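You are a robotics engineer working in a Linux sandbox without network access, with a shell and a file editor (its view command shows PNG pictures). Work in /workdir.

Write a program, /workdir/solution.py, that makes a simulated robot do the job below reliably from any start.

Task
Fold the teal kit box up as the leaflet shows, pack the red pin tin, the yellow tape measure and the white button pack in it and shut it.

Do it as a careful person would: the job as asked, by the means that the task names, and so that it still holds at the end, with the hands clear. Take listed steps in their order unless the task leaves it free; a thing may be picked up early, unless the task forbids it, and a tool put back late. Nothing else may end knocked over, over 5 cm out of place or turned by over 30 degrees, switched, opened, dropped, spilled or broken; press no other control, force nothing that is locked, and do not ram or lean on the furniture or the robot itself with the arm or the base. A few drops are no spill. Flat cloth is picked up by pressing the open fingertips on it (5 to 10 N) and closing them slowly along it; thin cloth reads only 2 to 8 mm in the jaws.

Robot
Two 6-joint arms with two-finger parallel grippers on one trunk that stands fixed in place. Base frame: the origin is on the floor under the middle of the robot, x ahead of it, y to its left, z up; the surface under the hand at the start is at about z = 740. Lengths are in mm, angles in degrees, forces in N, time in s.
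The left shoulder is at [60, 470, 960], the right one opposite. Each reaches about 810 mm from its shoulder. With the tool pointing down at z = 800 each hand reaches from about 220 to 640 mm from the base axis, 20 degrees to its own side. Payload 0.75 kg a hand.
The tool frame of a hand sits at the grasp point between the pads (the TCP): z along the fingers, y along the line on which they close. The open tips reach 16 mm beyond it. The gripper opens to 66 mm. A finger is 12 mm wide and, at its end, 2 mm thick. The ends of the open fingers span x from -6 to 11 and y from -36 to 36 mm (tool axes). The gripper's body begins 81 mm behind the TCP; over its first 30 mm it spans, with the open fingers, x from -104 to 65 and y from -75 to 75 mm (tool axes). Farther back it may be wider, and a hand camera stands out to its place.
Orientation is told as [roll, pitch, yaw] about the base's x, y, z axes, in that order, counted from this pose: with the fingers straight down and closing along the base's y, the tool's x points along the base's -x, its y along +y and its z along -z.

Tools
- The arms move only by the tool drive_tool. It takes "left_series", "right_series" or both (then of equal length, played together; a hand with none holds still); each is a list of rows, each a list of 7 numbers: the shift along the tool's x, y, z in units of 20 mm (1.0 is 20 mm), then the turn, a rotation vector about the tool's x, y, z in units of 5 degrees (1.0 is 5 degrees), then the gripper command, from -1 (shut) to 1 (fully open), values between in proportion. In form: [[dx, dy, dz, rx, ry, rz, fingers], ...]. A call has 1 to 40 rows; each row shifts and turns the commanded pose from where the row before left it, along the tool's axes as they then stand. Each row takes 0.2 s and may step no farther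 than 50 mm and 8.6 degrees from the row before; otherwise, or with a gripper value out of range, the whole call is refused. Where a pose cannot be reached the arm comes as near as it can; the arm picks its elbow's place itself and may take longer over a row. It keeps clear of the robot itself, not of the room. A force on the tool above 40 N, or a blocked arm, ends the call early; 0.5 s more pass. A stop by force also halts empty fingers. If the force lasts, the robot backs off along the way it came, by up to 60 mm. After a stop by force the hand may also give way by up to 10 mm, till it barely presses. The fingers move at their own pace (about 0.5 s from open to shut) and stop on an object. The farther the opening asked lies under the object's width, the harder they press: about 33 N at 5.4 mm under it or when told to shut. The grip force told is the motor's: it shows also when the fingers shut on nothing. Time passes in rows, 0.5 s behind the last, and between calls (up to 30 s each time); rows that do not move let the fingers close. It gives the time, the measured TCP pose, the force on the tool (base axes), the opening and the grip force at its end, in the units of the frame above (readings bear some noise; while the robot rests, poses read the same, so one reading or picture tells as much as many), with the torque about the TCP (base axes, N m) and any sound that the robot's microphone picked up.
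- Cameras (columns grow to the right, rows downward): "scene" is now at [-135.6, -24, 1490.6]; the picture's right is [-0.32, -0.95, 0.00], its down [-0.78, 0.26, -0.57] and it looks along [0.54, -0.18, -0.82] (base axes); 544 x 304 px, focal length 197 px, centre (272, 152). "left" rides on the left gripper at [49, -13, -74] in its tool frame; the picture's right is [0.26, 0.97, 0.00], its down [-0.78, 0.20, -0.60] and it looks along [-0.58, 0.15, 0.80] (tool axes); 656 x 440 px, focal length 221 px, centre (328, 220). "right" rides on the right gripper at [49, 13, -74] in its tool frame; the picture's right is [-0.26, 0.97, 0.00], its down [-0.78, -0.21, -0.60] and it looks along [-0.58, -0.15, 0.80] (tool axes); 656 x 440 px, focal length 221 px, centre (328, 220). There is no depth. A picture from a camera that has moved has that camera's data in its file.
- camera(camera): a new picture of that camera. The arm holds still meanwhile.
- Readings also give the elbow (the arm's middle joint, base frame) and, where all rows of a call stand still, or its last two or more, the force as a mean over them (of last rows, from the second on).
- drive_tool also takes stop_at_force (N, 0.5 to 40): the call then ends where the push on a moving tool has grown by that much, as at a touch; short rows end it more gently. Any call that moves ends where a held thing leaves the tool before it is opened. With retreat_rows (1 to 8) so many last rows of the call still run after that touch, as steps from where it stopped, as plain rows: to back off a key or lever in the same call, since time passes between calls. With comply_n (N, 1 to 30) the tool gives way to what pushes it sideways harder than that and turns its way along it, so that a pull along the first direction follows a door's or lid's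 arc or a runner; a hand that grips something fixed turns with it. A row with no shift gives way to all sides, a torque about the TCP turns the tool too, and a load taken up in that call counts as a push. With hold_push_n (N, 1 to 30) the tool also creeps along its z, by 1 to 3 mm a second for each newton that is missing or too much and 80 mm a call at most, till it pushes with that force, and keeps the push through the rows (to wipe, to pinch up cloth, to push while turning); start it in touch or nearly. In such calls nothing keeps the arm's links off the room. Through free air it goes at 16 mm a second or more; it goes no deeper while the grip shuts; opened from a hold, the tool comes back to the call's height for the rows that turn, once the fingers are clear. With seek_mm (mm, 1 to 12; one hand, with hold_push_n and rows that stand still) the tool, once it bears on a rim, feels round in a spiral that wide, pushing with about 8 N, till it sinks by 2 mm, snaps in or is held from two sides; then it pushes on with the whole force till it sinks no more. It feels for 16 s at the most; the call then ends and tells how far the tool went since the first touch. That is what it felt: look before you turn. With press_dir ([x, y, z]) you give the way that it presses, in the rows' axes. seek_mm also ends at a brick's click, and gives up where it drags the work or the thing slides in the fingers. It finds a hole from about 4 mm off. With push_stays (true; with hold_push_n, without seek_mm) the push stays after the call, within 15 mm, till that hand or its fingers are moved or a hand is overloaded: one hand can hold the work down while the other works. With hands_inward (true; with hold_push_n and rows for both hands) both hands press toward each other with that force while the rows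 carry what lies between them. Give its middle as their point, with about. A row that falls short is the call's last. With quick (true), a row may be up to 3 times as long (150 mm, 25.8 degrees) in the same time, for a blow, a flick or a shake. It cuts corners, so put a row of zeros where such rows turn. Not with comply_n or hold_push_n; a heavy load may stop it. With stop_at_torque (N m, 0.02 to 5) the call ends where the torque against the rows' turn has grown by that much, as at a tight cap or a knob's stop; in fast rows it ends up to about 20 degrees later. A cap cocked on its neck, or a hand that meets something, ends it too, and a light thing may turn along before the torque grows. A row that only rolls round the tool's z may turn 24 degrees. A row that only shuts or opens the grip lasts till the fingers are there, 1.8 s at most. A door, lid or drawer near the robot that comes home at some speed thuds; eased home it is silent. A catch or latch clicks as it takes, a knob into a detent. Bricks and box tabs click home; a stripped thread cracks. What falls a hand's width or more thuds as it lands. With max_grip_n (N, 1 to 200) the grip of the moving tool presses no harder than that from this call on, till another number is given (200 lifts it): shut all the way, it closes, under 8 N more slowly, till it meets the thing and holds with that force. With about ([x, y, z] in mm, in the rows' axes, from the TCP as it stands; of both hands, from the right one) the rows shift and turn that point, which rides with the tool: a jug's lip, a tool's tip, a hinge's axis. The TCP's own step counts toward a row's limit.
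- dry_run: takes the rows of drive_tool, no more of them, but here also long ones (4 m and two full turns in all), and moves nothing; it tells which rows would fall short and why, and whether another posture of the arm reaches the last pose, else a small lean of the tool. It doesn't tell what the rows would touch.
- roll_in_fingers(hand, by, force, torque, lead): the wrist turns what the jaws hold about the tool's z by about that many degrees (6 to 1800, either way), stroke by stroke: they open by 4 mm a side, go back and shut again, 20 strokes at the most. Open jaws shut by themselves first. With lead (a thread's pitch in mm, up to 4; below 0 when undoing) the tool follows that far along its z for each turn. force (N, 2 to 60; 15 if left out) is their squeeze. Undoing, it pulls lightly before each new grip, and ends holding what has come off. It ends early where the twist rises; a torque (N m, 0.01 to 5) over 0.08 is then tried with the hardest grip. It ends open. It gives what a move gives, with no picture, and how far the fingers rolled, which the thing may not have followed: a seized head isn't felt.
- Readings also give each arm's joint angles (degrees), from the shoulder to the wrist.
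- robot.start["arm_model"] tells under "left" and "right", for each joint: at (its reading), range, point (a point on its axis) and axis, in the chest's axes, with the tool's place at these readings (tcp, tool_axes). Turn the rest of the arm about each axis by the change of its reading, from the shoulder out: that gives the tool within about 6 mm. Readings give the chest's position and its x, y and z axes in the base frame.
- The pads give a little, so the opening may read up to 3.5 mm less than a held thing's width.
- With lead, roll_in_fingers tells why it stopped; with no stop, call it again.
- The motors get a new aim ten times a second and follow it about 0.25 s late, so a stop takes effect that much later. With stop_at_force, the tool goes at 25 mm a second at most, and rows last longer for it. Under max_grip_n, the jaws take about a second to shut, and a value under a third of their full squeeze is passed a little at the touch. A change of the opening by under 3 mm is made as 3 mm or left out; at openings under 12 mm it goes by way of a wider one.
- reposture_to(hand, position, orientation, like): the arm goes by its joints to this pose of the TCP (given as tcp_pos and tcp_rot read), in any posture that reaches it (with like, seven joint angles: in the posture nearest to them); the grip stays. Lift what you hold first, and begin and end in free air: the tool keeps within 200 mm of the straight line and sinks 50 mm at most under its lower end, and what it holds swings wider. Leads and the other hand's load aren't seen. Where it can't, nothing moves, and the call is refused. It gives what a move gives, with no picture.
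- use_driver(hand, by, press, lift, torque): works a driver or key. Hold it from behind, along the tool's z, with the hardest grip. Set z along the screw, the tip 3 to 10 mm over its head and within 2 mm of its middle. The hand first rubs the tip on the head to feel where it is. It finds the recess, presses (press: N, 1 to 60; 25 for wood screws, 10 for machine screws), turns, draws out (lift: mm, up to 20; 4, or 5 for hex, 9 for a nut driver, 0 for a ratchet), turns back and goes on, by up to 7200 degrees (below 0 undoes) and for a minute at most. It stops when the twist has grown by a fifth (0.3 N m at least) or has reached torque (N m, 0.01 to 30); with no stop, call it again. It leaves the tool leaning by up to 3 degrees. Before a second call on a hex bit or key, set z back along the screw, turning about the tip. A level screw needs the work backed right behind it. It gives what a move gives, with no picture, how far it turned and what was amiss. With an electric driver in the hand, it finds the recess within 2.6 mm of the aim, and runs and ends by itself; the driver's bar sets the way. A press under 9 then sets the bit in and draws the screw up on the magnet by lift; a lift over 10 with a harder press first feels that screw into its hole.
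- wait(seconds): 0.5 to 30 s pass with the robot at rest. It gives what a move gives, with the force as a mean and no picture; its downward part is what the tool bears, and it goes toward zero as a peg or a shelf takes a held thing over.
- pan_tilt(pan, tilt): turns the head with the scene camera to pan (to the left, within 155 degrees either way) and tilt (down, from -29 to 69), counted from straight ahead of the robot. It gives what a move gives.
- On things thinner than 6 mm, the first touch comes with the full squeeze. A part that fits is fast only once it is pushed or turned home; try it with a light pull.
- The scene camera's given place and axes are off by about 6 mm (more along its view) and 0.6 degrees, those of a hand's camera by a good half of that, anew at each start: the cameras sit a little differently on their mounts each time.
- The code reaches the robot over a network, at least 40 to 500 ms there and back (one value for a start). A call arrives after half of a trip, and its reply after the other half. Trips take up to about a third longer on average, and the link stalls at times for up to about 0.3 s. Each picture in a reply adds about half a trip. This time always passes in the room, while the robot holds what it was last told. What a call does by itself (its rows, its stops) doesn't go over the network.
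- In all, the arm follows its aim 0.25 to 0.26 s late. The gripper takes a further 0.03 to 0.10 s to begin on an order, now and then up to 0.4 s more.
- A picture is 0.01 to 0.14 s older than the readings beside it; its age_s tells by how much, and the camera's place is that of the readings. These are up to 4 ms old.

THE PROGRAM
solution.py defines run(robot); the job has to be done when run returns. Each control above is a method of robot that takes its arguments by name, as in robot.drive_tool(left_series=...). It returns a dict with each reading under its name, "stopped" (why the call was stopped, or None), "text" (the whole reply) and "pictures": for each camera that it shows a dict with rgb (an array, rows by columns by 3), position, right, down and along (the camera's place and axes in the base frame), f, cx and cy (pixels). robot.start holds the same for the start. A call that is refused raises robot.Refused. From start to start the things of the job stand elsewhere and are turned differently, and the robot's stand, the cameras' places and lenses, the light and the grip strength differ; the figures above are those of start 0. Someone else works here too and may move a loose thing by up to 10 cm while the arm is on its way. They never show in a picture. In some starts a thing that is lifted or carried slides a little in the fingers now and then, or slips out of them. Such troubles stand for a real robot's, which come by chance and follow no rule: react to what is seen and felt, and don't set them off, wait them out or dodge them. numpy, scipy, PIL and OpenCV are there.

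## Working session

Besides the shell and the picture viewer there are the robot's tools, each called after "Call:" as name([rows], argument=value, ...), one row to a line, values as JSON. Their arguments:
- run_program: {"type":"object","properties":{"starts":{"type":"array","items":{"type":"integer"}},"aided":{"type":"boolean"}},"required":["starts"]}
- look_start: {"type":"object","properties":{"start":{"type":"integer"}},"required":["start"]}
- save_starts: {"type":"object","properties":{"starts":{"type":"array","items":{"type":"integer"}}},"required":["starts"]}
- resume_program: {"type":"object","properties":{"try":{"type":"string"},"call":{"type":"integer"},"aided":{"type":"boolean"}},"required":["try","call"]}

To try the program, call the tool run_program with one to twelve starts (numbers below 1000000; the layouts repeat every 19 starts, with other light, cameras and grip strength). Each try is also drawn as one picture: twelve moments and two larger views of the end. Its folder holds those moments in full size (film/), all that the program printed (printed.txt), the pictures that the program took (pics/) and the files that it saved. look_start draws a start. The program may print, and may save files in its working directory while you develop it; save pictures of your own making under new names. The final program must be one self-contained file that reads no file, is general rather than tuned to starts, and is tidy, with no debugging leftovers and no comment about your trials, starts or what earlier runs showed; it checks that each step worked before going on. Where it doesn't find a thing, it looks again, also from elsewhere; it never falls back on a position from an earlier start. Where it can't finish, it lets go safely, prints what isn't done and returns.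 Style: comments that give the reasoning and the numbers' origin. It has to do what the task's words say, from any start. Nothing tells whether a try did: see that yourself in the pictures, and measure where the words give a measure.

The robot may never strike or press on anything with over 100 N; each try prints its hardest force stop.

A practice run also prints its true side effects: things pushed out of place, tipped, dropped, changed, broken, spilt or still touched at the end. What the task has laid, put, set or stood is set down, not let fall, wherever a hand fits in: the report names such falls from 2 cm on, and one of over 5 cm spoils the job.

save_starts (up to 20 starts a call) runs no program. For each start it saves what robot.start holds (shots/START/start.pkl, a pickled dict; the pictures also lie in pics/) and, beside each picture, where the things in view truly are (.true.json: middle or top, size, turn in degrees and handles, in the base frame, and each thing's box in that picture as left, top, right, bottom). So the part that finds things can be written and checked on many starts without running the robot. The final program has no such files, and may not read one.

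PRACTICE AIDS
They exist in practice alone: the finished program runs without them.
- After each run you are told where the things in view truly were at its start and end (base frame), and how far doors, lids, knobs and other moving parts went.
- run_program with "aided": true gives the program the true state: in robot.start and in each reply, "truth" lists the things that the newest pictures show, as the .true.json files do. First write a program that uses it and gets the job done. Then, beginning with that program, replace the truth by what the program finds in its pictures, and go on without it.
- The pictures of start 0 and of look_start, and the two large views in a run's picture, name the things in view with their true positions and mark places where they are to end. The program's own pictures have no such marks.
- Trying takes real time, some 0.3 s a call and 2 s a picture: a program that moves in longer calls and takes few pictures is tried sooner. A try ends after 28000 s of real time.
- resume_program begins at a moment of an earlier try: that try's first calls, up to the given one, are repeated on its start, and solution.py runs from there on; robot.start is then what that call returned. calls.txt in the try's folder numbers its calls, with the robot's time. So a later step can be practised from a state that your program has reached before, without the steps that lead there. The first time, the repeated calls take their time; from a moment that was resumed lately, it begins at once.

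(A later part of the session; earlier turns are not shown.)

```bash
cd /workdir/dev; cat src/a_core.py src/b_vision.py
```

```text
import re

import cv2
import numpy as np
from scipy.ndimage import map_coordinates
from scipy.optimize import least_squares
from scipy.spatial.transform import Rotation

X, Y, Z = np.eye(3)
HANDS = ('left', 'right')
TABLE = 740.0


class Failed(Exception):
    """A step did not work, even when tried again."""


def vec(*values):
    return np.array(values, float)


def unit(v):
    return np.asarray(v, float) / np.linalg.norm(v)


def rot(axis, degrees):
    """The matrix of a turn about a unit axis; for an array of angles, a stack of them."""
    x, y, z = axis
    angle = np.radians(degrees)[..., None, None]
    cross = np.array([[0, -z, y], [z, 0, -x], [-y, x, 0]])
    return np.eye(3) + np.sin(angle) * cross + (1 - np.cos(angle)) * (cross @ cross)


def sin(degrees):
    return np.sin(np.radians(degrees))


def cos(degrees):
    return np.cos(np.radians(degrees))


def angle_of(y, x):
    return np.degrees(np.arctan2(y, x))


def length(v):
    return np.linalg.norm(v, axis=-1)


def turn_by(rotvec):
    return Rotation.from_rotvec(np.radians(rotvec)).as_matrix()


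def turn_of(R):
    return np.degrees(Rotation.from_matrix(R).as_rotvec())


def wrap(degrees):
    return (degrees + 180.0) % 360.0 - 180.0


# ---------------------------------------------------------------------------------------------
# The arms. Link lengths and joint ranges are those of robot.start["arm_model"].
# ---------------------------------------------------------------------------------------------
UPPER_ARM = vec(59.55, 0, 300)
FOREARM = 300.0
WRIST_TO_TCP = 199.8
# The elbow is kept 9 degrees short of the stretched arm, which it makes at 11, and the wrist 8 degrees
# short of straight, where its two rolls would whirl round.
JOINT_RANGE = np.array([[-175, 175], [-104, 70], [20, 178], [-175, 175], [8, 126], [-175, 175]], float)
FLANGE = np.array([[0, 0, 1], [0, 1, 0], [-1, 0, 0]], float)
FINGERS_DOWN = np.diag([-1.0, 1.0, -1.0])
# The middle of the fingers' ends in the tool frame. All poses of the plan are poses of this point.
TIP = vec(4.3, 0, 16.3)
SIDE = {'left': 1, 'right': -1}


def shoulder(hand):
    return vec(60, 470 * SIDE[hand], 960)


def chain(hand, q):
    """The TCP's place and axes, and a point and the axis of each joint, at the joint angles q."""
    s, p = SIDE[hand], shoulder(hand)
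    R = rot(Z, -s * q[..., 0]) @ rot(Y, q[..., 1])
    joints = [(p, -s * Z), (p, R[..., 1])]
    p, R = p + R @ UPPER_ARM, R @ rot(Y, q[..., 2] - 90)
    joints.append((p, R[..., 1]))
    p, R = p + FOREARM * R[..., 0], R @ rot(X, -s * q[..., 3])
    joints += [(p, -s * R[..., 0]), (p, R[..., 1])]
    R = R @ rot(Y, q[..., 4]) @ rot(X, -s * q[..., 5])
    joints.append((p, -s * R[..., 0]))
    return p + WRIST_TO_TCP * R[..., 0], R @ FLANGE, joints


def joint_angles(hand, p, R):
    """The joint angles, elbow up and wrist bent forward, that put the TCP at a pose. For a pose that
    is too far the arm comes out stretched, which lies beyond the elbow's range."""
    s = SIDE[hand]
    w = p - WRIST_TO_TCP * R[..., 2] - shoulder(hand)
    a, b = length(UPPER_ARM), FOREARM
    d = np.clip(length(w), 20, a + b - 1e-6)
    heading, rise = angle_of(w[..., 1], w[..., 0]), angle_of(w[..., 2], length(w[..., :2]))
    upper = rise + np.degrees(np.arccos((a * a + d * d - b * b) / (2 * a * d)))
    fore = rise - np.degrees(np.arccos((b * b + d * d - a * a) / (2 * b * d)))
    lift = 90 - upper - angle_of(UPPER_ARM[0], UPPER_ARM[2])
    M = rot(Y, fore) @ rot(Z, -heading) @ R @ FLANGE.T
    roll, spin = angle_of(M[..., 1, 0], -M[..., 2, 0]), angle_of(M[..., 0, 1], M[..., 0, 2])
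    bend = angle_of(length(M[..., 0, 1:]), M[..., 0, 0])
    return np.stack([-s * heading, lift, 90 - fore - lift, -s * roll, bend, -s * spin], axis=-1)


def read_pose(reply, hand):
    R = Rotation.from_euler('xyz', reply[hand + '_tcp_rot'], degrees=True).as_matrix() @ FINGERS_DOWN
    return np.array(reply[hand + '_tcp_pos'], float), R


class Calibration:
    """What lies between an arm's readings and its true pose: the zeros of its six joints (degrees),
    a shift of its foot (mm), and the shift and turn of the camera on its mount."""
    SPREAD = np.r_[[2.5] * 6, [5.0] * 3, [3.0] * 3, [0.3] * 3]

    def __init__(self, hand, values=None):
        self.hand = hand
        self.values = np.zeros(15) if values is None else values

    def tip(self, q):
        p, R, _ = chain(self.hand, q + self.values[:6])
        return p + self.values[6:9] + R @ TIP, R

    def joints(self, p, R):
        return joint_angles(self.hand, p - R @ TIP - self.values[6:9], R) - self.values[:6]

    def mount(self):
        """The camera's place and its axes (right, down, along) in the tool frame, as the task gives them."""
        s = SIDE[self.hand]
        along = unit(vec(-0.575, 0.1525 * s, 0.8038))
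        right = unit(np.cross(along, Z) * -1)
        axes = np.column_stack([-right, np.cross(along, -right), along])
        return vec(49, -13 * s, -73.8) + self.values[9:12], turn_by(self.values[12:]) @ axes

    def camera(self, q):
        p, R = self.tip(q)
        place, axes = self.mount()
        return p + R @ (place - TIP), R @ axes


# ---------------------------------------------------------------------------------------------
# The box. Its frame has u across the blank, v from the front wall toward the lid, and its origin
# on the table under the middle of the floor. The outlines are measured on the flat blank (mm).
# ---------------------------------------------------------------------------------------------
CARD = 2.9
HALF_WIDTH, HALF_DEPTH, WALL = 89.0, 76.6, 51.0
EAR_CREASE, EAR_END = 73.3, 132.5
TOP_CREASE, INNER_CREASE, INNER_END = -127.7, -134.4, -182.7
LID_CREASE, TUCK_CREASE, TUCK_END = 127.6, 271.3, 315.4
WING_CREASE, WING_END = 84.5, 127.7


class Panel:
    """A stiff piece of the blank. It turns about a crease that runs through a point, and lies on
    the outward side of it; a positive angle lifts it off the table."""

    def __init__(self, name, parent, crease, outward, outline):
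        self.name, self.parent = name, parent
        self.crease, self.outward = vec(*crease, CARD / 2), vec(*outward, 0)
        self.axis = np.cross(self.outward, Z)
        outline = np.array(outline, float)
        area = np.sum(outline[:, 0] * np.roll(outline[:, 1], -1) - outline[:, 1] * np.roll(outline[:, 0], -1))
        self.outline = outline if area > 0 else outline[::-1]


def make_panels():
    def both(half):
        return half + [(-u, v) for u, v in half[::-1]]

    panels = [
        Panel('floor', None, (0, 0), (0, 0), both([(89.8, -HALF_DEPTH), (89.8, HALF_DEPTH)])),
        Panel('front', 'floor', (0, -HALF_DEPTH), (0, -1), both([(89.8, TOP_CREASE), (89.8, -HALF_DEPTH)])),
        Panel('top', 'front', (0, TOP_CREASE), (0, -1), both([(89.8, INNER_CREASE), (89.8, TOP_CREASE)])),
        Panel('inner', 'top', (0, INNER_CREASE), (0, -1), both([(83.2, INNER_END), (86.1, INNER_CREASE)])),
        Panel('back', 'floor', (0, HALF_DEPTH), (0, 1), both([(89.8, HALF_DEPTH), (89.8, LID_CREASE)])),
        Panel('lid', 'back', (0, LID_CREASE), (0, 1), both([(85, LID_CREASE), (85, TUCK_CREASE)])),
        Panel('tuck', 'lid', (0, TUCK_CREASE), (0, 1), both([(80.3, TUCK_CREASE), (68.2, TUCK_END)]))]
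    for name, s in (('far', 1), ('near', -1)):
        panels.append(Panel(name, 'floor', (s * HALF_WIDTH, 0), (s, 0), [
            (s * u, v) for u, v in [(HALF_WIDTH, -74), (140, -74), (140, 74), (HALF_WIDTH, 74)]]))
        for end, t in (('front', -1), ('back', 1)):
            panels.append(Panel(f'{name} {end} ear', name, (0, t * EAR_CREASE), (0, t), [
                (s * u, t * v) for u, v in [(91.7, EAR_CREASE), (138.1, EAR_CREASE), (138.1, 112.7),
                                            (128.1, EAR_END), (91.7, EAR_END)]]))
        panels.append(Panel(f'{name} wing', 'lid', (s * WING_CREASE, 0), (s, 0), [
            (s * u, v) for u, v in [(WING_CREASE, 135.2), (96.8, 138.9), (108.8, 150), (118.1, 164.4),
                                    (WING_END, 181.5), (WING_END, 248.8), (WING_CREASE, 265.9)]]))
    return {panel.name: panel for panel in panels}


PANELS = make_panels()


class Box:
    """Where the box lies (x, y, yaw) and how far each crease is folded (degrees), by name."""

    def __init__(self, state):
        self.state = {**{name: 0.0 for name in PANELS if name != 'floor'}, **state}
        self.R = rot(Z, self.state['yaw'])
        self.origin = vec(self.state['x'], self.state['y'], TABLE)
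        self._frames = {'floor': (self.origin, self.R)}

    def __getitem__(self, name):
        return self.state[name]

    def but(self, changes=(), **more):
        return Box({**self.state, **dict(changes), **more})

    @property
    def placing(self):
        return vec(self['x'], self['y'], self['yaw'])

    def placed(self, placing):
        return self.but(zip(('x', 'y', 'yaw'), placing))

    def frame(self, name):
        """The shift and turn that take a point of the flat blank to its place on this panel."""
        if name not in self._frames:
            panel = PANELS[name]
            p, R = self.frame(panel.parent)
            turned = R @ rot(panel.axis, self.state[name])
            self._frames[name] = (p + (R - turned) @ panel.crease, turned)
        return self._frames[name]

    def at(self, u, v, height=0.0, panel='floor'):
        p, R = self.frame(panel)
        return p + R @ vec(u, v, height)

    def inward(self, panel):
        """The direction in which a push on a panel's outer face folds it."""
        return self.frame(panel)[1][:, 2]

    def local(self, point):
        return (point - self.origin) @ self.R


# ---------------------------------------------------------------------------------------------
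# Seeing. The box is found by fitting the edges of its model to the pictures.
# ---------------------------------------------------------------------------------------------
class View:
    """One picture, with the joint readings of the hand that took it (None for the scene camera)."""

    def __init__(self, name, picture, q=None, opening=None):
        self.name, self.q, self.opening = name, q, opening
        self.f, self.centre = picture['f'], vec(picture['cx'], picture['cy']) - 0.5
        self.given = (np.array(picture['position'], float),
                      np.array([picture['right'], picture['down'], picture['along']], float).T)
        self.rgb = np.asarray(picture['rgb'], np.float32)
        self.height, self.width = self.rgb.shape[:2]
        smooth = cv2.GaussianBlur(self.rgb, (0, 0), 1.0)
        # Teal lacks red. The ratio tells card from table in any light; the difference places an edge.
        self.excess = self.rgb[..., 1:].mean(2) - self.rgb[..., 0]
        self.bright = self.rgb.max(2)
        self.teal = (smooth[..., 1:].mean(2) + 12) / (smooth[..., 0] + 12) > 1.32
        self.dark = (smooth.max(2) < 72) & ~self.teal

    def project(self, camera, points):
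        local = (points - camera[0]) @ camera[1]
        return self.f * local[..., :2] / np.maximum(local[..., 2:], 1.0) + self.centre

    def depth(self, camera, points):
        return (points - camera[0]) @ camera[1][:, 2]

    def on_plane(self, camera, pixels, z):
        rays = np.concatenate([(pixels - self.centre) / self.f, np.ones_like(pixels[..., :1])], -1) @ camera[1].T
        return camera[0] + rays * (z - camera[0][2]) / np.minimum(rays[..., 2:], -1e-3)

    def sample(self, image, pixels, outside=0.0):
        return map_coordinates(np.asarray(image, np.float32), [pixels[..., 1], pixels[..., 0]], order=1, cval=outside)

    def from_above(self, camera, image, z):
        """The image as a map of the plane at height z, on the cells of GRID; 0 where it isn't seen."""
        points = np.dstack([GRID, np.full(GRID.shape[:2], z)])
        return self.sample(image, self.project(camera, points)) * (self.depth(camera, points) > 20)

    def normals(self, camera, points, along, outward):
        """Where points of an edge show, and the picture's direction across the edge to its outer side."""
        at = self.project(camera, points)
        tangent = self.project(camera, points + along) - at
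        normal = tangent[:, ::-1] * [1, -1] / np.maximum(np.linalg.norm(tangent, axis=1, keepdims=True), 1e-6)
        side = np.sum((self.project(camera, points + outward) - at) * normal, axis=1, keepdims=True)
        return at, normal * np.where(side < 0, -1, 1)

    def steps(self, image, at, normal, reach, allowed):
        """Looks across an edge, within reach pixels, for the steepest fall of the image that
        allowed(pixels inside, pixels outside) admits. Gives its size and its place."""
        offsets = np.arange(-reach - 1.5, reach + 1.6, 0.5)
        line = at[:, None] + normal[:, None] * offsets[:, None]
        step = normal[:, None]
        fall = np.nan_to_num(self.sample(image, line - step, np.nan) - self.sample(image, line + step, np.nan))
        score = fall * allowed(line - 2.5 * step, line + 2.5 * step) * (1 - 0.4 * (offsets / (reach + 1.5)) ** 2)
        best = score[:, 3:-3].argmax(1)[:, None] + 3
        near = best + np.arange(-3, 4)
        weight = np.take_along_axis(fall, near, 1)
        weight = np.maximum(weight - 0.4 * weight[:, 3:4], 0) + 1e-9
        shift = (weight * offsets[near]).sum(1) / weight.sum(1)
        return np.take_along_axis(score, best, 1)[:, 0], at + normal * shift[:, None]


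CELL = 4.0
GRID = np.dstack(np.meshgrid(np.arange(-60, 900, CELL), np.arange(-640, 720, CELL), indexing='ij'))


def edge_samples(panel, spacing=4.0):
    """Points along a panel's outline, with the outward direction there, in the blank's frame."""
    points, outward = [], []
    for a, b in zip(panel.outline, np.roll(panel.outline, -1, 0)):
        span, along = length(b - a) - 4, unit(b - a)
        count = max(1, int(span / spacing))
        points += [[*(a + along * t), CARD / 2] for t in 2 + (np.arange(count) + 0.5) * span / count]
        outward += [[along[1], -along[0], 0]] * count
    return np.array(points), np.array(outward)


EDGES = {name: edge_samples(panel) for name, panel in PANELS.items()}


def first_hit(box, origin, targets):
    """How far along the ray to each target (as a share of its length) the first panel is met."""
    nearest = np.full(len(targets), np.inf)
    for name, panel in PANELS.items():
        p, R = box.frame(name)
        start, rays = (origin - p) @ R, (targets - origin) @ R
        sides = np.roll(panel.outline, -1, 0) - panel.outline
        inward = sides[:, ::-1] * [-1, 1]
        for height in (0, CARD):
            share = (height - start[2]) / np.where(np.abs(rays[:, 2]) < 1e-9, 1e-9, rays[:, 2])
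            met = start[:2] + rays[:, :2] * share[:, None]
            inside = np.all(met @ inward.T >= np.sum(panel.outline * inward, axis=1), axis=1) & (share > 0)
            nearest = np.where(inside, np.minimum(nearest, share), nearest)
    return nearest


class Outline:
    """The edge points of a box's model that a camera should see, and where they should show."""

    def __init__(self, view, camera, box):
        names, flat, points, along, outward = [], [], [], [], []
        for name, (samples, out) in EDGES.items():
            p, R = box.frame(name)
            eye = (camera[0] - p) @ R - samples
            # Where the cut rim faces the camera the outline is the far face's edge, else the near one's.
            shown = samples + Z * (CARD / 2 * np.sign(eye[:, 2:]) * -np.sign(np.sum(eye * out, 1, keepdims=True)))
            names += [name] * len(samples)
            flat.append(shown)
            points.append(p + shown @ R.T)
            along.append(np.cross(Z, out) @ R.T)
            outward.append((out + (shown - samples)) @ R.T)
        names, flat, points, along, outward = np.array(names), *map(np.vstack, (flat, points, along, outward))
        at, normal = view.normals(camera, points, along, outward)
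        depth = view.depth(camera, points)
        keep = (depth > 25) & np.all((at > 3) & (at < [view.width - 4, view.height - 4]), axis=1)
        # A ray just outside the edge shows what lies behind it: nothing of the box, or a farther panel.
        beside = np.c_[(at + 2.5 * normal - view.centre) / view.f, np.ones(len(at))] * depth[:, None]
        behind = np.full(len(at), -np.inf)
        behind[keep] = (first_hit(box, camera[0], camera[0] + beside[keep] @ camera[1].T) - 1) * depth[keep]
        keep &= behind > 10
        self.names, self.flat, self.at, self.normal = names[keep], flat[keep], at[keep], normal[keep]
        self.against_room = np.isinf(behind[keep])


class Matches:
    """Edge points of the box's model, paired with the places where a picture shows them."""

    def __init__(self, view, camera, box, reach):
        outline = Outline(view, camera, box)

        def card_to_room(inside, outside):
            # A dark neighbour may be a finger in front of the card, so such edges are left out.
            return view.sample(view.teal, inside) * (1 - view.sample(view.teal | view.dark, outside, 1))

        size, found = view.steps(view.excess, outline.at, outline.normal, reach, card_to_room)
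        keep = (size > 10) & outline.against_room
        self.view, self.found, self.normal = view, found[keep], outline.normal[keep]
        self.names, self.flat = outline.names[keep], outline.flat[keep]
        self.groups = [(name, self.names == name) for name in set(self.names)]

    def misses(self, camera, box):
        points = np.zeros_like(self.flat)
        for name, rows in self.groups:
            p, R = box.frame(name)
            points[rows] = p + self.flat[rows] @ R.T
        return np.sum((self.view.project(camera, points) - self.found) * self.normal, axis=1)


def robust_fit(misses, spread, start, scale):
    """Least squares in which the pixel misses count less beyond scale, while each unknown is drawn
    to zero as its spread says. Gives the unknowns and their standard errors."""
    x = start.copy()
    for _ in range(4):
        miss = misses(x)
        slopes = np.column_stack([(misses(x + 0.01 * step) - miss) / 0.01 for step in np.eye(len(x))])
        # Neighbouring edge points err together, so each counts as if it were good to 1.5 px only.
        weight = 1 / (1 + (miss / scale) ** 2) / max(1.5, scale) ** 2
        normal = (slopes.T * weight) @ slopes + np.diag(spread ** -2.0)
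        step = np.linalg.solve(normal, (slopes.T * weight) @ miss + x / spread ** 2)
        x -= step
        if np.abs(step).max() < 0.02:
            break
    return x, np.sqrt(np.diag(np.linalg.inv(normal)))


def moved(camera, x):
    return camera[0] + x[:3], turn_by(x[3:6]) @ camera[1]


def search_blank(maps, yaws):
    """Slides the flat blank over a map that is positive on card and negative on bare table."""
    size, best = 181, (-np.inf, None)
    for yaw in yaws:
        box = Box(dict(x=0, y=0, yaw=yaw))
        shape = np.zeros((size, size), np.float32)
        for panel in PANELS.values():
            corners = np.array([box.at(u, v)[1::-1] for u, v in panel.outline]) / CELL + size // 2
            cv2.fillPoly(shape, [np.round(corners).astype(np.int32)], 1)
        shape -= (cv2.dilate(shape, np.ones((9, 9))) - shape) * 1.5
        score = cv2.filter2D(maps.astype(np.float32), -1, shape, borderType=cv2.BORDER_CONSTANT)
        cell = np.unravel_index(score.argmax(), score.shape)
        if score[cell] > best[0]:
            best = (score[cell], Box(dict(x=GRID[cell][0], y=GRID[cell][1], yaw=yaw)))
    return best


def card_map(view, camera):
    return view.from_above(camera, view.teal * 1.0 - (~view.teal & ~view.dark), TABLE + CARD)


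def finger_edges(opening):
    """Points on the outlines of both fingers near their ends (tool frame, measured on the gripper)."""
    lines = [((9.0, 0.1, 16.5), (-0.4, 0.0, 16.5), 0.2, 0.8, 6), ((-0.4, 0.0, 16.5), (-19.0, 5.1, -35), 0.04, 0.9, 16),
             ((9.0, 2.26, 17.2), (14.57, 13.72, -10), 0.06, 0.9, 14)]
    points, along, outward = [], [], []
    for s in (1, -1):
        for a, b, first, last, count in lines:
            a, b = [(vec(*end) + Y * opening / 2) * [1, s, 1] for end in (a, b)]
            on = a + (b - a) * np.linspace(first, last, count)[:, None]
            points.append(on)
            along.append(np.tile(unit(b - a), (count, 1)))
            outward.append((on - vec(0, s * (opening / 2 + 3), 0)) / 20)
    return map(np.vstack, (points, along, outward))


def find_mount(views):
    """How a hand's camera sits on its mount, from where the open fingers show in its pictures."""
    hand = views[0].name
    points, along, outward = finger_edges(views[0].opening)

    def mount(shift):
        return Calibration(hand, np.r_[np.zeros(9), shift, np.zeros(3)]).mount()

    # The fingers stand still in the picture while the room moves, so the brightest of all views is clean.
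    light = np.log(np.max([view.bright for view in views], axis=0) + 30)
    view = views[0]
    _, normal = view.normals(mount(np.zeros(3)), points, along, outward)
    span = np.arange(-8, 8.1, 1.0)
    shifts = np.stack(np.meshgrid(span, span, span), -1).reshape(-1, 1, 3)
    at = view.project(mount(np.zeros(3)), points - shifts)
    contrast = np.clip(view.sample(light, at + 2 * normal) - view.sample(light, at - 2 * normal), 0, 0.6)
    shift = shifts[contrast.sum(1).argmax(), 0]
    for reach in (3, 2):
        size, found = view.steps(-np.exp(light), view.project(mount(shift), points), normal, reach, lambda *_: 1)
        good = size > 15
        shift, _ = robust_fit(lambda x: 4 * np.sum(((view.project(mount(x), points) - found) * normal)[good], 1),
                              np.full(3, 3.0), shift, 2.0)
    return shift


def place_camera(view, camera, box):
    """Where a camera truly is, as the flat blank shows it, starting from a rough place."""
    _, seen = search_blank(card_map(view, camera), box['yaw'] + np.arange(-10, 10.1, 2.5))
    turn = box.R @ seen.R.T
    start = np.r_[box.origin + turn @ (camera[0] - seen.origin) - camera[0], turn_of(turn)]
    best = None
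    for x in (start, np.zeros(6)):
        for reach in (16, 12, 8, 5, 3, 2):
            matches = Matches(view, moved(camera, x), box, reach)
            x, _ = robust_fit(lambda x: matches.misses(moved(camera, x), box), np.r_[[12.0] * 3, [3.5] * 3], x, reach / 3)
        count = np.sum(np.abs(matches.misses(moved(camera, x), box)) < 0.7)
        if best is None or count > best[0]:
            best = (count, matches)
    return best


def calibrate(views, box):
    """Finds both arms' calibrations and the flat blank's place from pictures of the blank."""
    mounts = {hand: find_mount([view for view in views if view.name == hand]) for hand in HANDS}
    base = {hand: np.r_[np.zeros(9), mounts[hand], np.zeros(3)] for hand in HANDS}
    spread = Calibration.SPREAD.copy()
    spread[9:12] = 0.35

    def unpack(x):
        cals = {hand: Calibration(hand, base[hand] + x[15 * i:15 * i + 15]) for i, hand in enumerate(HANDS)}
        cameras = [cals[view.name].camera(view.q) if view.name in cals else moved(view.given, x[30:36])
                   for view in views]
        return cals, cameras, box.but({key: box[key] + d for key, d in zip(('x', 'y', 'yaw'), x[36:])})

    def misses(x):
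        _, cameras, placed = unpack(x)
        return np.concatenate([m.misses(camera, placed) for m, camera in zip(matches, cameras)])

    spread = np.r_[spread, spread, [5.0] * 3, [0.5] * 3, 30, 30, 10]
    x = np.zeros(39)
    matches = [place_camera(view, camera, box)[1] for view, camera in zip(views, unpack(x)[1])]
    for scale in (20, 8, 3):
        x, _ = robust_fit(misses, spread, x, scale)
    for reach in (5, 3, 2):
        _, cameras, placed = unpack(x)
        matches = [Matches(view, camera, placed, reach) for view, camera in zip(views, cameras)]
        x, _ = robust_fit(misses, spread, x, reach / 3)
    cals, cameras, placed = unpack(x)
    return cals, x[30:36], placed, [m.misses(camera, placed) for m, camera in zip(matches, cameras)]
```

```bash
cd /workdir/dev; cat src/c_motion.py src/d_room.py
```

```text
# ---------------------------------------------------------------------------------------------
# Moving. Plans are made for the true fingertips; the calibration turns them into joint angles,
# and the command leads those by each joint's sag and friction.
# ---------------------------------------------------------------------------------------------
FULL_OPENING = 66.0
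# Motor torque for each degree that a joint is held off its command (N m).
JOINT_STIFFNESS = vec(1.2, 3.9, 3.3, 0.3, 1.8, 0.3)


class Pose:
    """Where the fingertips are to be: their middle, the tool's axes, their opening (mm), and the
    force (N) and moment (N mm) with which they are to bear on what they touch there."""

    def __init__(self, p, R, opening, push=(0, 0, 0), twist=(0, 0, 0)):
        self.p, self.R, self.opening = np.array(p, float), R, opening
        self.push, self.twist = np.array(push, float), np.array(twist, float)

    def but(self, **changes):
        return Pose(**{**vars(self), **changes})

    def shifted(self, by):
        return self.but(p=self.p + by)

    def free(self, above=0.0):
        return self.but(p=self.p + above * Z, push=0 * Z, twist=0 * Z)

    def placed(self, placing):
        """From the frame of a box to that of the room; for an array of placings, a stack of poses."""
        R = rot(Z, placing[..., 2])
        return Pose(R @ self.p + placing * [1, 1, 0], R @ self.R, self.opening, R @ self.push, R @ self.twist)

    def finger(self, direction):
        """The tip of the finger that lies toward a direction."""
        return self.p + self.R[:, 1] * np.sign(self.R[:, 1] @ direction) * self.opening / 2

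    def steps_to(self, other, step):
        """How many rows lead to another pose, at step mm a row (a degree counts as 4 mm)."""
        turn = length(turn_of(other.R @ self.R.T))
        return int(np.ceil(max(length(other.p - self.p), 4 * turn, abs(other.opening - self.opening) / 2,
                               length(other.push - self.push), 1e-6) / step))

    def toward(self, other, share):
        between = {key: value + (vars(other)[key] - value) * share for key, value in vars(self).items()}
        return Pose(**{**between, 'R': turn_by(turn_of(other.R @ self.R.T) * share) @ self.R})


def aim(heading, elevation, spin=0.0):
    """Tool axes for fingers that point toward a heading and so many degrees below the level. With no
    spin they close level and the hand camera is underneath; with 90 they close in an upright plane."""
    return rot(Z, heading) @ rot(Y, elevation - 90) @ rot(Z, spin) @ FINGERS_DOWN


def inside_range(q):
    """By how many degrees the joint that is nearest to an end of its range stays short of it."""
    return np.minimum(q - JOINT_RANGE[:, 0], JOINT_RANGE[:, 1] - q).min(-1)


class Arm:
    def __init__(self, hand, reply):
        self.hand, self.cal = hand, Calibration(hand)
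        # For each joint: its steady lag and its lag by friction (degrees), and how sure these are.
        self.lag = np.column_stack([np.zeros(6), [0.3, 0.65, 0.55, 0.1, 0.15, 0.4]])
        self.doubt = np.tile(np.diag([0.5, 0.2]) ** 2, (6, 1, 1))
        self.read(reply)
        self.restart(reply)

    def read(self, reply):
        self.q = joint_angles(self.hand, *read_pose(reply, self.hand))
        self.opening = reply[self.hand + '_opening']
        self.force = np.array(reply[self.hand + '_contact_force'])

    def restart(self, reply):
        """At the start and after a stop, the robot takes the measured pose as its command."""
        self.command = read_pose(reply, self.hand)
        self.goal, self.sense, self.ahead = self.pose, np.zeros(6), np.zeros(3)
        self.doubt[:, 0, 0] += 0.3 ** 2

    @property
    def pose(self):
        return Pose(*self.cal.tip(self.q), self.opening)

    def joints(self, pose):
        return self.cal.joints(pose.p, pose.R)

    def reaches(self, pose):
        return inside_range(self.joints(pose)) > 1

    def swing(self, start, end):
        """Poses from one to another, on the way that turns each joint evenly."""
        first, last = self.joints(start), self.joints(end)
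        count = max(start.steps_to(end, 30), int(np.abs(last - first).max() / 7) + 1)
        return [Pose(*self.cal.tip(first + (last - first) * t), start.opening + (end.opening - start.opening) * t)
                for t in np.linspace(0, 1, count + 1)]

    def give(self, q, pose):
        """How far the joints yield to the load on the fingertips."""
        p, R, joints = chain(self.hand, q)
        moments = [np.sum(axis * (np.cross(p + R @ TIP - point, pose.push) + pose.twist), -1) for point, axis in joints]
        return np.stack(moments, -1) / 1000 / JOINT_STIFFNESS

    def rows(self, path, quick=False):
        """The rows of drive_tool for a list of poses. Keeps track of the command that they leave."""
        rows, last = [], self.q
        for pose in path:
            q = self.joints(pose)
            if inside_range(q) < -8.5:
                raise Failed(f'the {self.hand} arm does not reach {np.round(pose.p)}')
            self.sense = np.clip(self.sense + (q - last) / 0.08, -1, 1)
            p, R, _ = chain(self.hand, q + self.lag[:, 0] + self.lag[:, 1] * self.sense + self.give(q, pose))
            shift, turn = (p - self.command[0]) @ self.command[1], turn_of(self.command[1].T @ R)
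            # A row may be 50 mm and 8.6 degrees long, a quick one thrice that; the next row makes up for the rest.
            share = min(1, (3 if quick else 1) / max(length(shift) / 49, length(turn) / 8.4, 0.1))
            self.command = (self.command[0] + self.command[1] @ shift * share, self.command[1] @ turn_by(turn * share))
            grip = np.clip(2 * pose.opening / FULL_OPENING - 1, -1, 1)
            rows.append([float(v) for v in (*(shift * share / 20), *(turn * share / 5), grip)])
            self.doubt[:, 0, 0] += 0.04 ** 2 * length(shift) / 10
            self.goal, last = pose, q
        return rows

    def learn(self, before):
        """After a move through free air, a Kalman filter takes the miss of each joint into its lags."""
        behind = joint_angles(self.hand, *self.command) - self.q
        # More force than the joints' friction can account for means that the air was not free.
        if length(self.force) > 19:
            return
        # With the wrist nearly straight, its two rolls cannot be told apart.
        for j in range(6) if self.q[4] > 20 else (0, 1, 2):
            seen = vec(1, self.sense[j])
            surprise = behind[j] - seen @ self.lag[j]
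            slid = (self.q[j] - before[j]) * self.sense[j] > 0.05
            if abs(self.sense[j]) == 1 and (slid or surprise * self.sense[j] > 0):
                gain = self.doubt[j] @ seen / (seen @ self.doubt[j] @ seen + 0.1 ** 2)
                self.lag[j] += gain * np.clip(surprise, -1.5, 1.5)
                self.lag[j, 1] = np.clip(self.lag[j, 1], 0, 1.3)
                self.doubt[j] += np.diag([0.04, 0.015]) ** 2 - np.outer(gain, seen @ self.doubt[j])


class Body:
    """The robot: both arms and the cameras."""

    def __init__(self, robot):
        self.robot, self.reply = robot, robot.start
        self.arms = {hand: Arm(hand, robot.start) for hand in HANDS}
        self.scene_error = np.zeros(6)
        self.heard, self.looked = '', False

    def play(self, paths, free=False, **options):
        """Runs a list of poses, one for each row, on one or both hands. Tells whether it ran to its end."""
        count, first = max(map(len, paths.values())), 0
        paths = {hand: path + path[-1:] * (count - len(path)) for hand, path in paths.items()}
        while first < count:
            before = {hand: self.arms[hand].q for hand in paths}
            series = {hand + '_series': self.arms[hand].rows(path[first:first + 40], 'quick' in options)
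                      for hand, path in paths.items()}
            self.reply = self.robot.drive_tool(**series, **options)
            text = self.reply['text']
            self.heard, self.looked = self.heard + text, False
            for arm in self.arms.values():
                arm.read(self.reply)
            if self.reply['stopped'] or 'approached as far as' in text:
                for hand in paths:
                    self.arms[hand].restart(self.reply)
                # A flap that slides off a finger counts as a lost load; that is no reason to stop.
                lost = re.search(r'stopped in row (\d+).*left the tool', text)
                if not lost or free:
                    return False
                first += max(int(lost.group(1)) - 2, 1)
                continue
            for hand in paths if free else ():
                self.arms[hand].learn(before[hand])
            first += 40
        return True

    def path(self, hand, poses, step):
        path, last = [], self.arms[hand].goal
        for pose in poses:
            count = last.steps_to(pose, step)
            path += [last.toward(pose, (i + 1) / count) for i in range(count)]
            last = pose
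        return path

    def move(self, hand, *poses, step=4.0, **options):
        """Takes a hand through poses at step mm a row, where it may touch things."""
        return self.play({hand: self.path(hand, poses, step)}, **options)

    def follow(self, hand, poses, every=1, limit=(14, 10), step=6.0, **options):
        """Takes a hand through poses under load. The arm is soft, so after every few poses its command is
        set further ahead by a share of what it lacks, up to a limit (mm; sideways, and up or down)."""
        arm = self.arms[hand]
        for first in range(0, len(poses), every):
            some = poses[first:first + every]
            if not self.move(hand, *[pose.shifted(arm.ahead) for pose in some], step=step, **options):
                return False
            ahead = arm.ahead + 0.65 * (some[-1].p - arm.pose.p)
            arm.ahead = vec(*ahead[:2] * min(1, limit[0] / max(length(ahead[:2]), 1e-6)), np.clip(ahead[2], -limit[1], limit[1]))
        return True

    def fly(self, hand, *poses, step=20.0, within=None):
        """Takes a hand through poses in free air, and then closes in on the last to within so many mm."""
        arm, path = self.arms[hand], self.path(hand, poses, step)
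        arm.ahead = np.zeros(3)
        done = self.play({hand: path + path[-1:]}, free=True)
        for _ in range(4):
            if not done or within is None or length(arm.pose.p - poses[-1].p) < within:
                break
            done = self.play({hand: [poses[-1]] * 2}, free=True)
        return done

    def look(self, name):
        picture, self.looked = self.robot.camera(camera=name)['pictures'][name], True
        if name not in HANDS:
            return View(name, picture)
        return View(name, picture, self.arms[name].q, self.arms[name].opening)

    def camera(self, view):
        return self.arms[view.name].cal.camera(view.q) if view.name in HANDS else moved(view.given, self.scene_error)


# ---------------------------------------------------------------------------------------------
# Keeping clear. The hand is a few blocks in the tool frame, as (x, |y|, distance behind the tips).
# ---------------------------------------------------------------------------------------------
HAND_BLOCKS = np.array([[[-30, -1, 97], [31, 75, 141]],      # the rail of the fingers
                        [[28, -1, 81], [61, 34, 108]],       # the hand camera
                        [[-108, -1, 111], [-28, 23, 158]],   # the housing opposite to it
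                        [[-36, -1, 141], [32, 34, 240]]],    # the wrist
                       float)
BLOCK_POINTS = np.array([(x, y, -back) for low, high in HAND_BLOCKS for x in (low[0], high[0])
                         for y in (-high[1], high[1]) for back in (low[2], high[2])])
# The robot stops a hand that, by its own readings, comes nearer to its deck than this x, below this height.
DECK_EDGE, DECK_TOP = 177.0, 885.0
# A margin (mm) that is good enough; more counts for nothing.
AMPLE = 12.0


def block_gap(points, low, high):
    """The least distance of some points from a block; below 0 if one is inside."""
    beyond = np.maximum(low - points, points - high)
    return (length(np.maximum(beyond, 0)) + np.minimum(beyond.max(-1), 0)).min(-1, initial=np.inf)


def hand_gap(pose, points):
    """How far the nearest of some points is from a hand. A finger is a wedge 51 mm long."""
    local = (points - pose.p) @ pose.R * [1, 1, -1]
    local[:, 1] = np.abs(local[:, 1])
    k = np.clip(local[:, 2:], 0, 51)
    finger = (vec(-4.7, pose.opening / 2, 0) + k * [-0.37, 0.1, 0],
              vec(4.7, pose.opening / 2 + 2.3, 97) + k * [0.41, 0.42, 0])
    return min(block_gap(local, low, high) for low, high in (finger, *HAND_BLOCKS))


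def hand_points(pose):
    """The corners of a hand's blocks, and then points on the backs of its fingers."""
    fingers = [(x, s * (pose.opening / 2 + 2.3 + 0.42 * k), -k) for s in (1, -1)
               for x, k in ((-24, 51), (26, 51), (0, 24), (0, 0))]
    return pose.p[..., None, :] + np.vstack([BLOCK_POINTS, fingers]) @ np.swapaxes(pose.R, -1, -2)


def hands_gap(a, b):
    """The margin between two hands; the robot itself keeps them some 15 mm apart."""
    def outline(pose):
        corners = hand_points(pose)
        blocks = corners[:len(BLOCK_POINTS)].reshape(-1, 8, 1, 3)
        return np.vstack([corners, ((blocks + blocks.transpose(0, 2, 1, 3)) / 2).reshape(-1, 3)])
    return min(hand_gap(a, outline(b)), hand_gap(b, outline(a))) - 18


def box_points(box, without=()):
    """Points along the edges of the box's panels."""
    frames = [(box.frame(name), EDGES[name][0]) for name in PANELS if name not in without]
    return np.vstack([p + points @ R.T for (p, R), points in frames])


def raised(box, without=()):
    points = box_points(box, without)
    return points[points[:, 2] > TABLE + 8]


def clearance(poses, points):
    """The least gap that some poses of a hand leave to some points and, but for the fingers, to the table."""
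    return min(min(hand_gap(pose, points), hand_points(pose)[:len(BLOCK_POINTS), 2].min() - TABLE + 5) for pose in poses)


def touching(point, R, push, toward=-Z):
    """The pose in which the shut fingertips bear on a point, with the corner that lies toward a direction."""
    return Pose(point - R[:, 0] * np.clip(8 * toward @ R[:, 0], -1, 1) * 4.7, R, 0, push)


def facing(hand, point):
    """The heading from a hand's shoulder to a point."""
    return angle_of(*(point - shoulder(hand))[1::-1])


def other(hand):
    return HANDS[hand == 'left']


class Leaflet:
    """It stands on a foot line 420 mm long, is 265 mm high and leans back by 30 degrees."""

    def __init__(self, foot, yaw):
        self.foot, self.R = vec(foot[0], foot[1], TABLE), rot(Z, yaw)

    def gap(self, points, beside=0.0):
        local = (points - self.foot) @ self.R
        local[..., 0] = local[..., 0] * cos(30) - local[..., 2] * sin(30)
        return block_gap(local, vec(0, -210 - beside, -50), vec(400, 210 + beside, 265 + beside)) - 4


class Board:
    """The notions board, 100 by 270 mm, taken as high as the things on it."""

    def __init__(self, centre, yaw):
        self.centre, self.R = vec(centre[0], centre[1], TABLE), rot(Z, yaw)

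    def gap(self, points):
        return block_gap((points - self.centre) @ self.R, vec(-50, -135, -50), vec(50, 135, 31))


class Room:
    """The robot among the things on the table: what leaves room, and how a hand gets somewhere."""
    PARK = {'left': Pose((330, 520, 1000), aim(-30, 80), FULL_OPENING),
            'right': Pose((330, -330, 980), aim(50, 75), FULL_OPENING)}

    def __init__(self, body):
        self.body, self.arms = body, body.arms
        self.box = self.leaflet = self.board = None

    def margin(self, hand, pose, fingers_clear=True):
        """The least margin (mm) that a pose, or each of a stack, leaves to the joints' limits and the furnishings."""
        arm = self.arms[hand]
        q = arm.joints(pose)
        # A joint's degree counts as 3 mm; 4 degrees stay in hand for sag and pressing.
        reach = 3 * (inside_range(q) - 4)
        p, R, joints = chain(hand, q + arm.lag[:, 0] + arm.give(q, pose))
        corners = hand_points(pose)
        both = np.concatenate([corners + 10 * X, hand_points(pose.but(p=p + R @ TIP, R=R))], -2)
        deck = np.maximum(both[..., 0] - DECK_EDGE, both[..., 2] - DECK_TOP).min(-1)
        elbow, wrist = joints[2][0][..., None, :], joints[3][0][..., None, :]
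        forearm = wrist + (elbow - wrist) * np.linspace(0, 0.6, 4)[:, None]
        # Only the hand's corners are tested, so the leaflet is taken a little wider and higher than it is.
        return np.min([reach, deck, self.leaflet.gap(corners, 20), self.leaflet.gap(forearm) - 45,
                       self.board.gap(corners[..., :None if fingers_clear else len(BLOCK_POINTS), :])], axis=0)

    def lying_margin(self, box, placings):
        """The margin that the box itself leaves to the leaflet and the board, at each of some placings."""
        flat = box.placed(0 * Z)
        points = np.vstack([flat.at(*corner, 0, name) for name, panel in PANELS.items()
                            for corner in np.vstack([panel.outline, (panel.outline + np.roll(panel.outline, 1, 0)) / 2])])
        points = points[length(points[:, :2] / [88, 120]) > 1]
        points = points @ np.swapaxes(rot(Z, placings[..., 2]), -1, -2) + (placings * [1, 1, 0])[..., None, :]
        return np.minimum(self.leaflet.gap(points, 5), self.board.gap(points) - 4)

    def route(self, hand, pose):
        """Poses that lead up, over and down to a pose, by the lowest way that is clear."""
        arm, points, neighbour = self.arms[hand], raised(self.box), self.arms[other(hand)].goal
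        start, best = arm.goal.free(), None

        def margin(at):
            gap = hands_gap(at, neighbour) if length(at.p - neighbour.p) < 520 else np.inf
            return min(self.margin(hand, at), hand_gap(at, points), gap, hand_points(at)[:, 2].min() - TABLE)

        enough = min(15, margin(start), margin(pose)) - 2
        for height in (0, 820, 870, 930, 1010, 1080):
            ends = [end.shifted(max(height - end.p[2], 0) * Z) for end in (start, pose)]
            if height and not all(map(arm.reaches, ends)):
                continue
            over = arm.swing(*ends)
            worst = min(map(margin, over + [start.toward(ends[0], 0.5), pose.toward(ends[1], 0.5)]))
            if best is None or worst > best[0]:
                best = (worst, over + [pose])
            if worst >= enough:
                break
        return best[1] if best[0] > min(enough, 0) - 6 else None

    def go(self, hand, pose, within=None):
        """Takes a hand to a pose through free air; the other hand is parked if it bars the way."""
        for _ in range(3):
            route = self.route(hand, pose)
            if route is None and pose is not self.PARK[hand]:
                self.park(other(hand))
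                route = self.route(hand, pose)
            if route is None:
                raise Failed(f'there is no clear way for the {hand} hand')
            if self.body.fly(hand, *route, step=32, within=within):
                return
            self.body.move(hand, self.arms[hand].pose.free(25), step=8)
        raise Failed(f'the {hand} hand was stopped on its way')

    def park(self, hand):
        if length(self.arms[hand].goal.p - self.PARK[hand].p) > 5:
            self.go(hand, self.PARK[hand])

    def press(self, hand, pose):
        """Comes down on a pose from above and takes up its push."""
        self.go(hand, pose.free(10), within=2)
        self.body.move(hand, pose.free(), pose, step=4)

    def let_go(self, hand, rise=25.0):
        """Takes the push off where the hand stands, so that the springy arm does not drag the box."""
        arm = self.arms[hand]
        here = arm.pose.but(opening=arm.goal.opening)
        self.body.move(hand, here.but(push=arm.goal.push / 2), here, here.free(rise), step=6)
```

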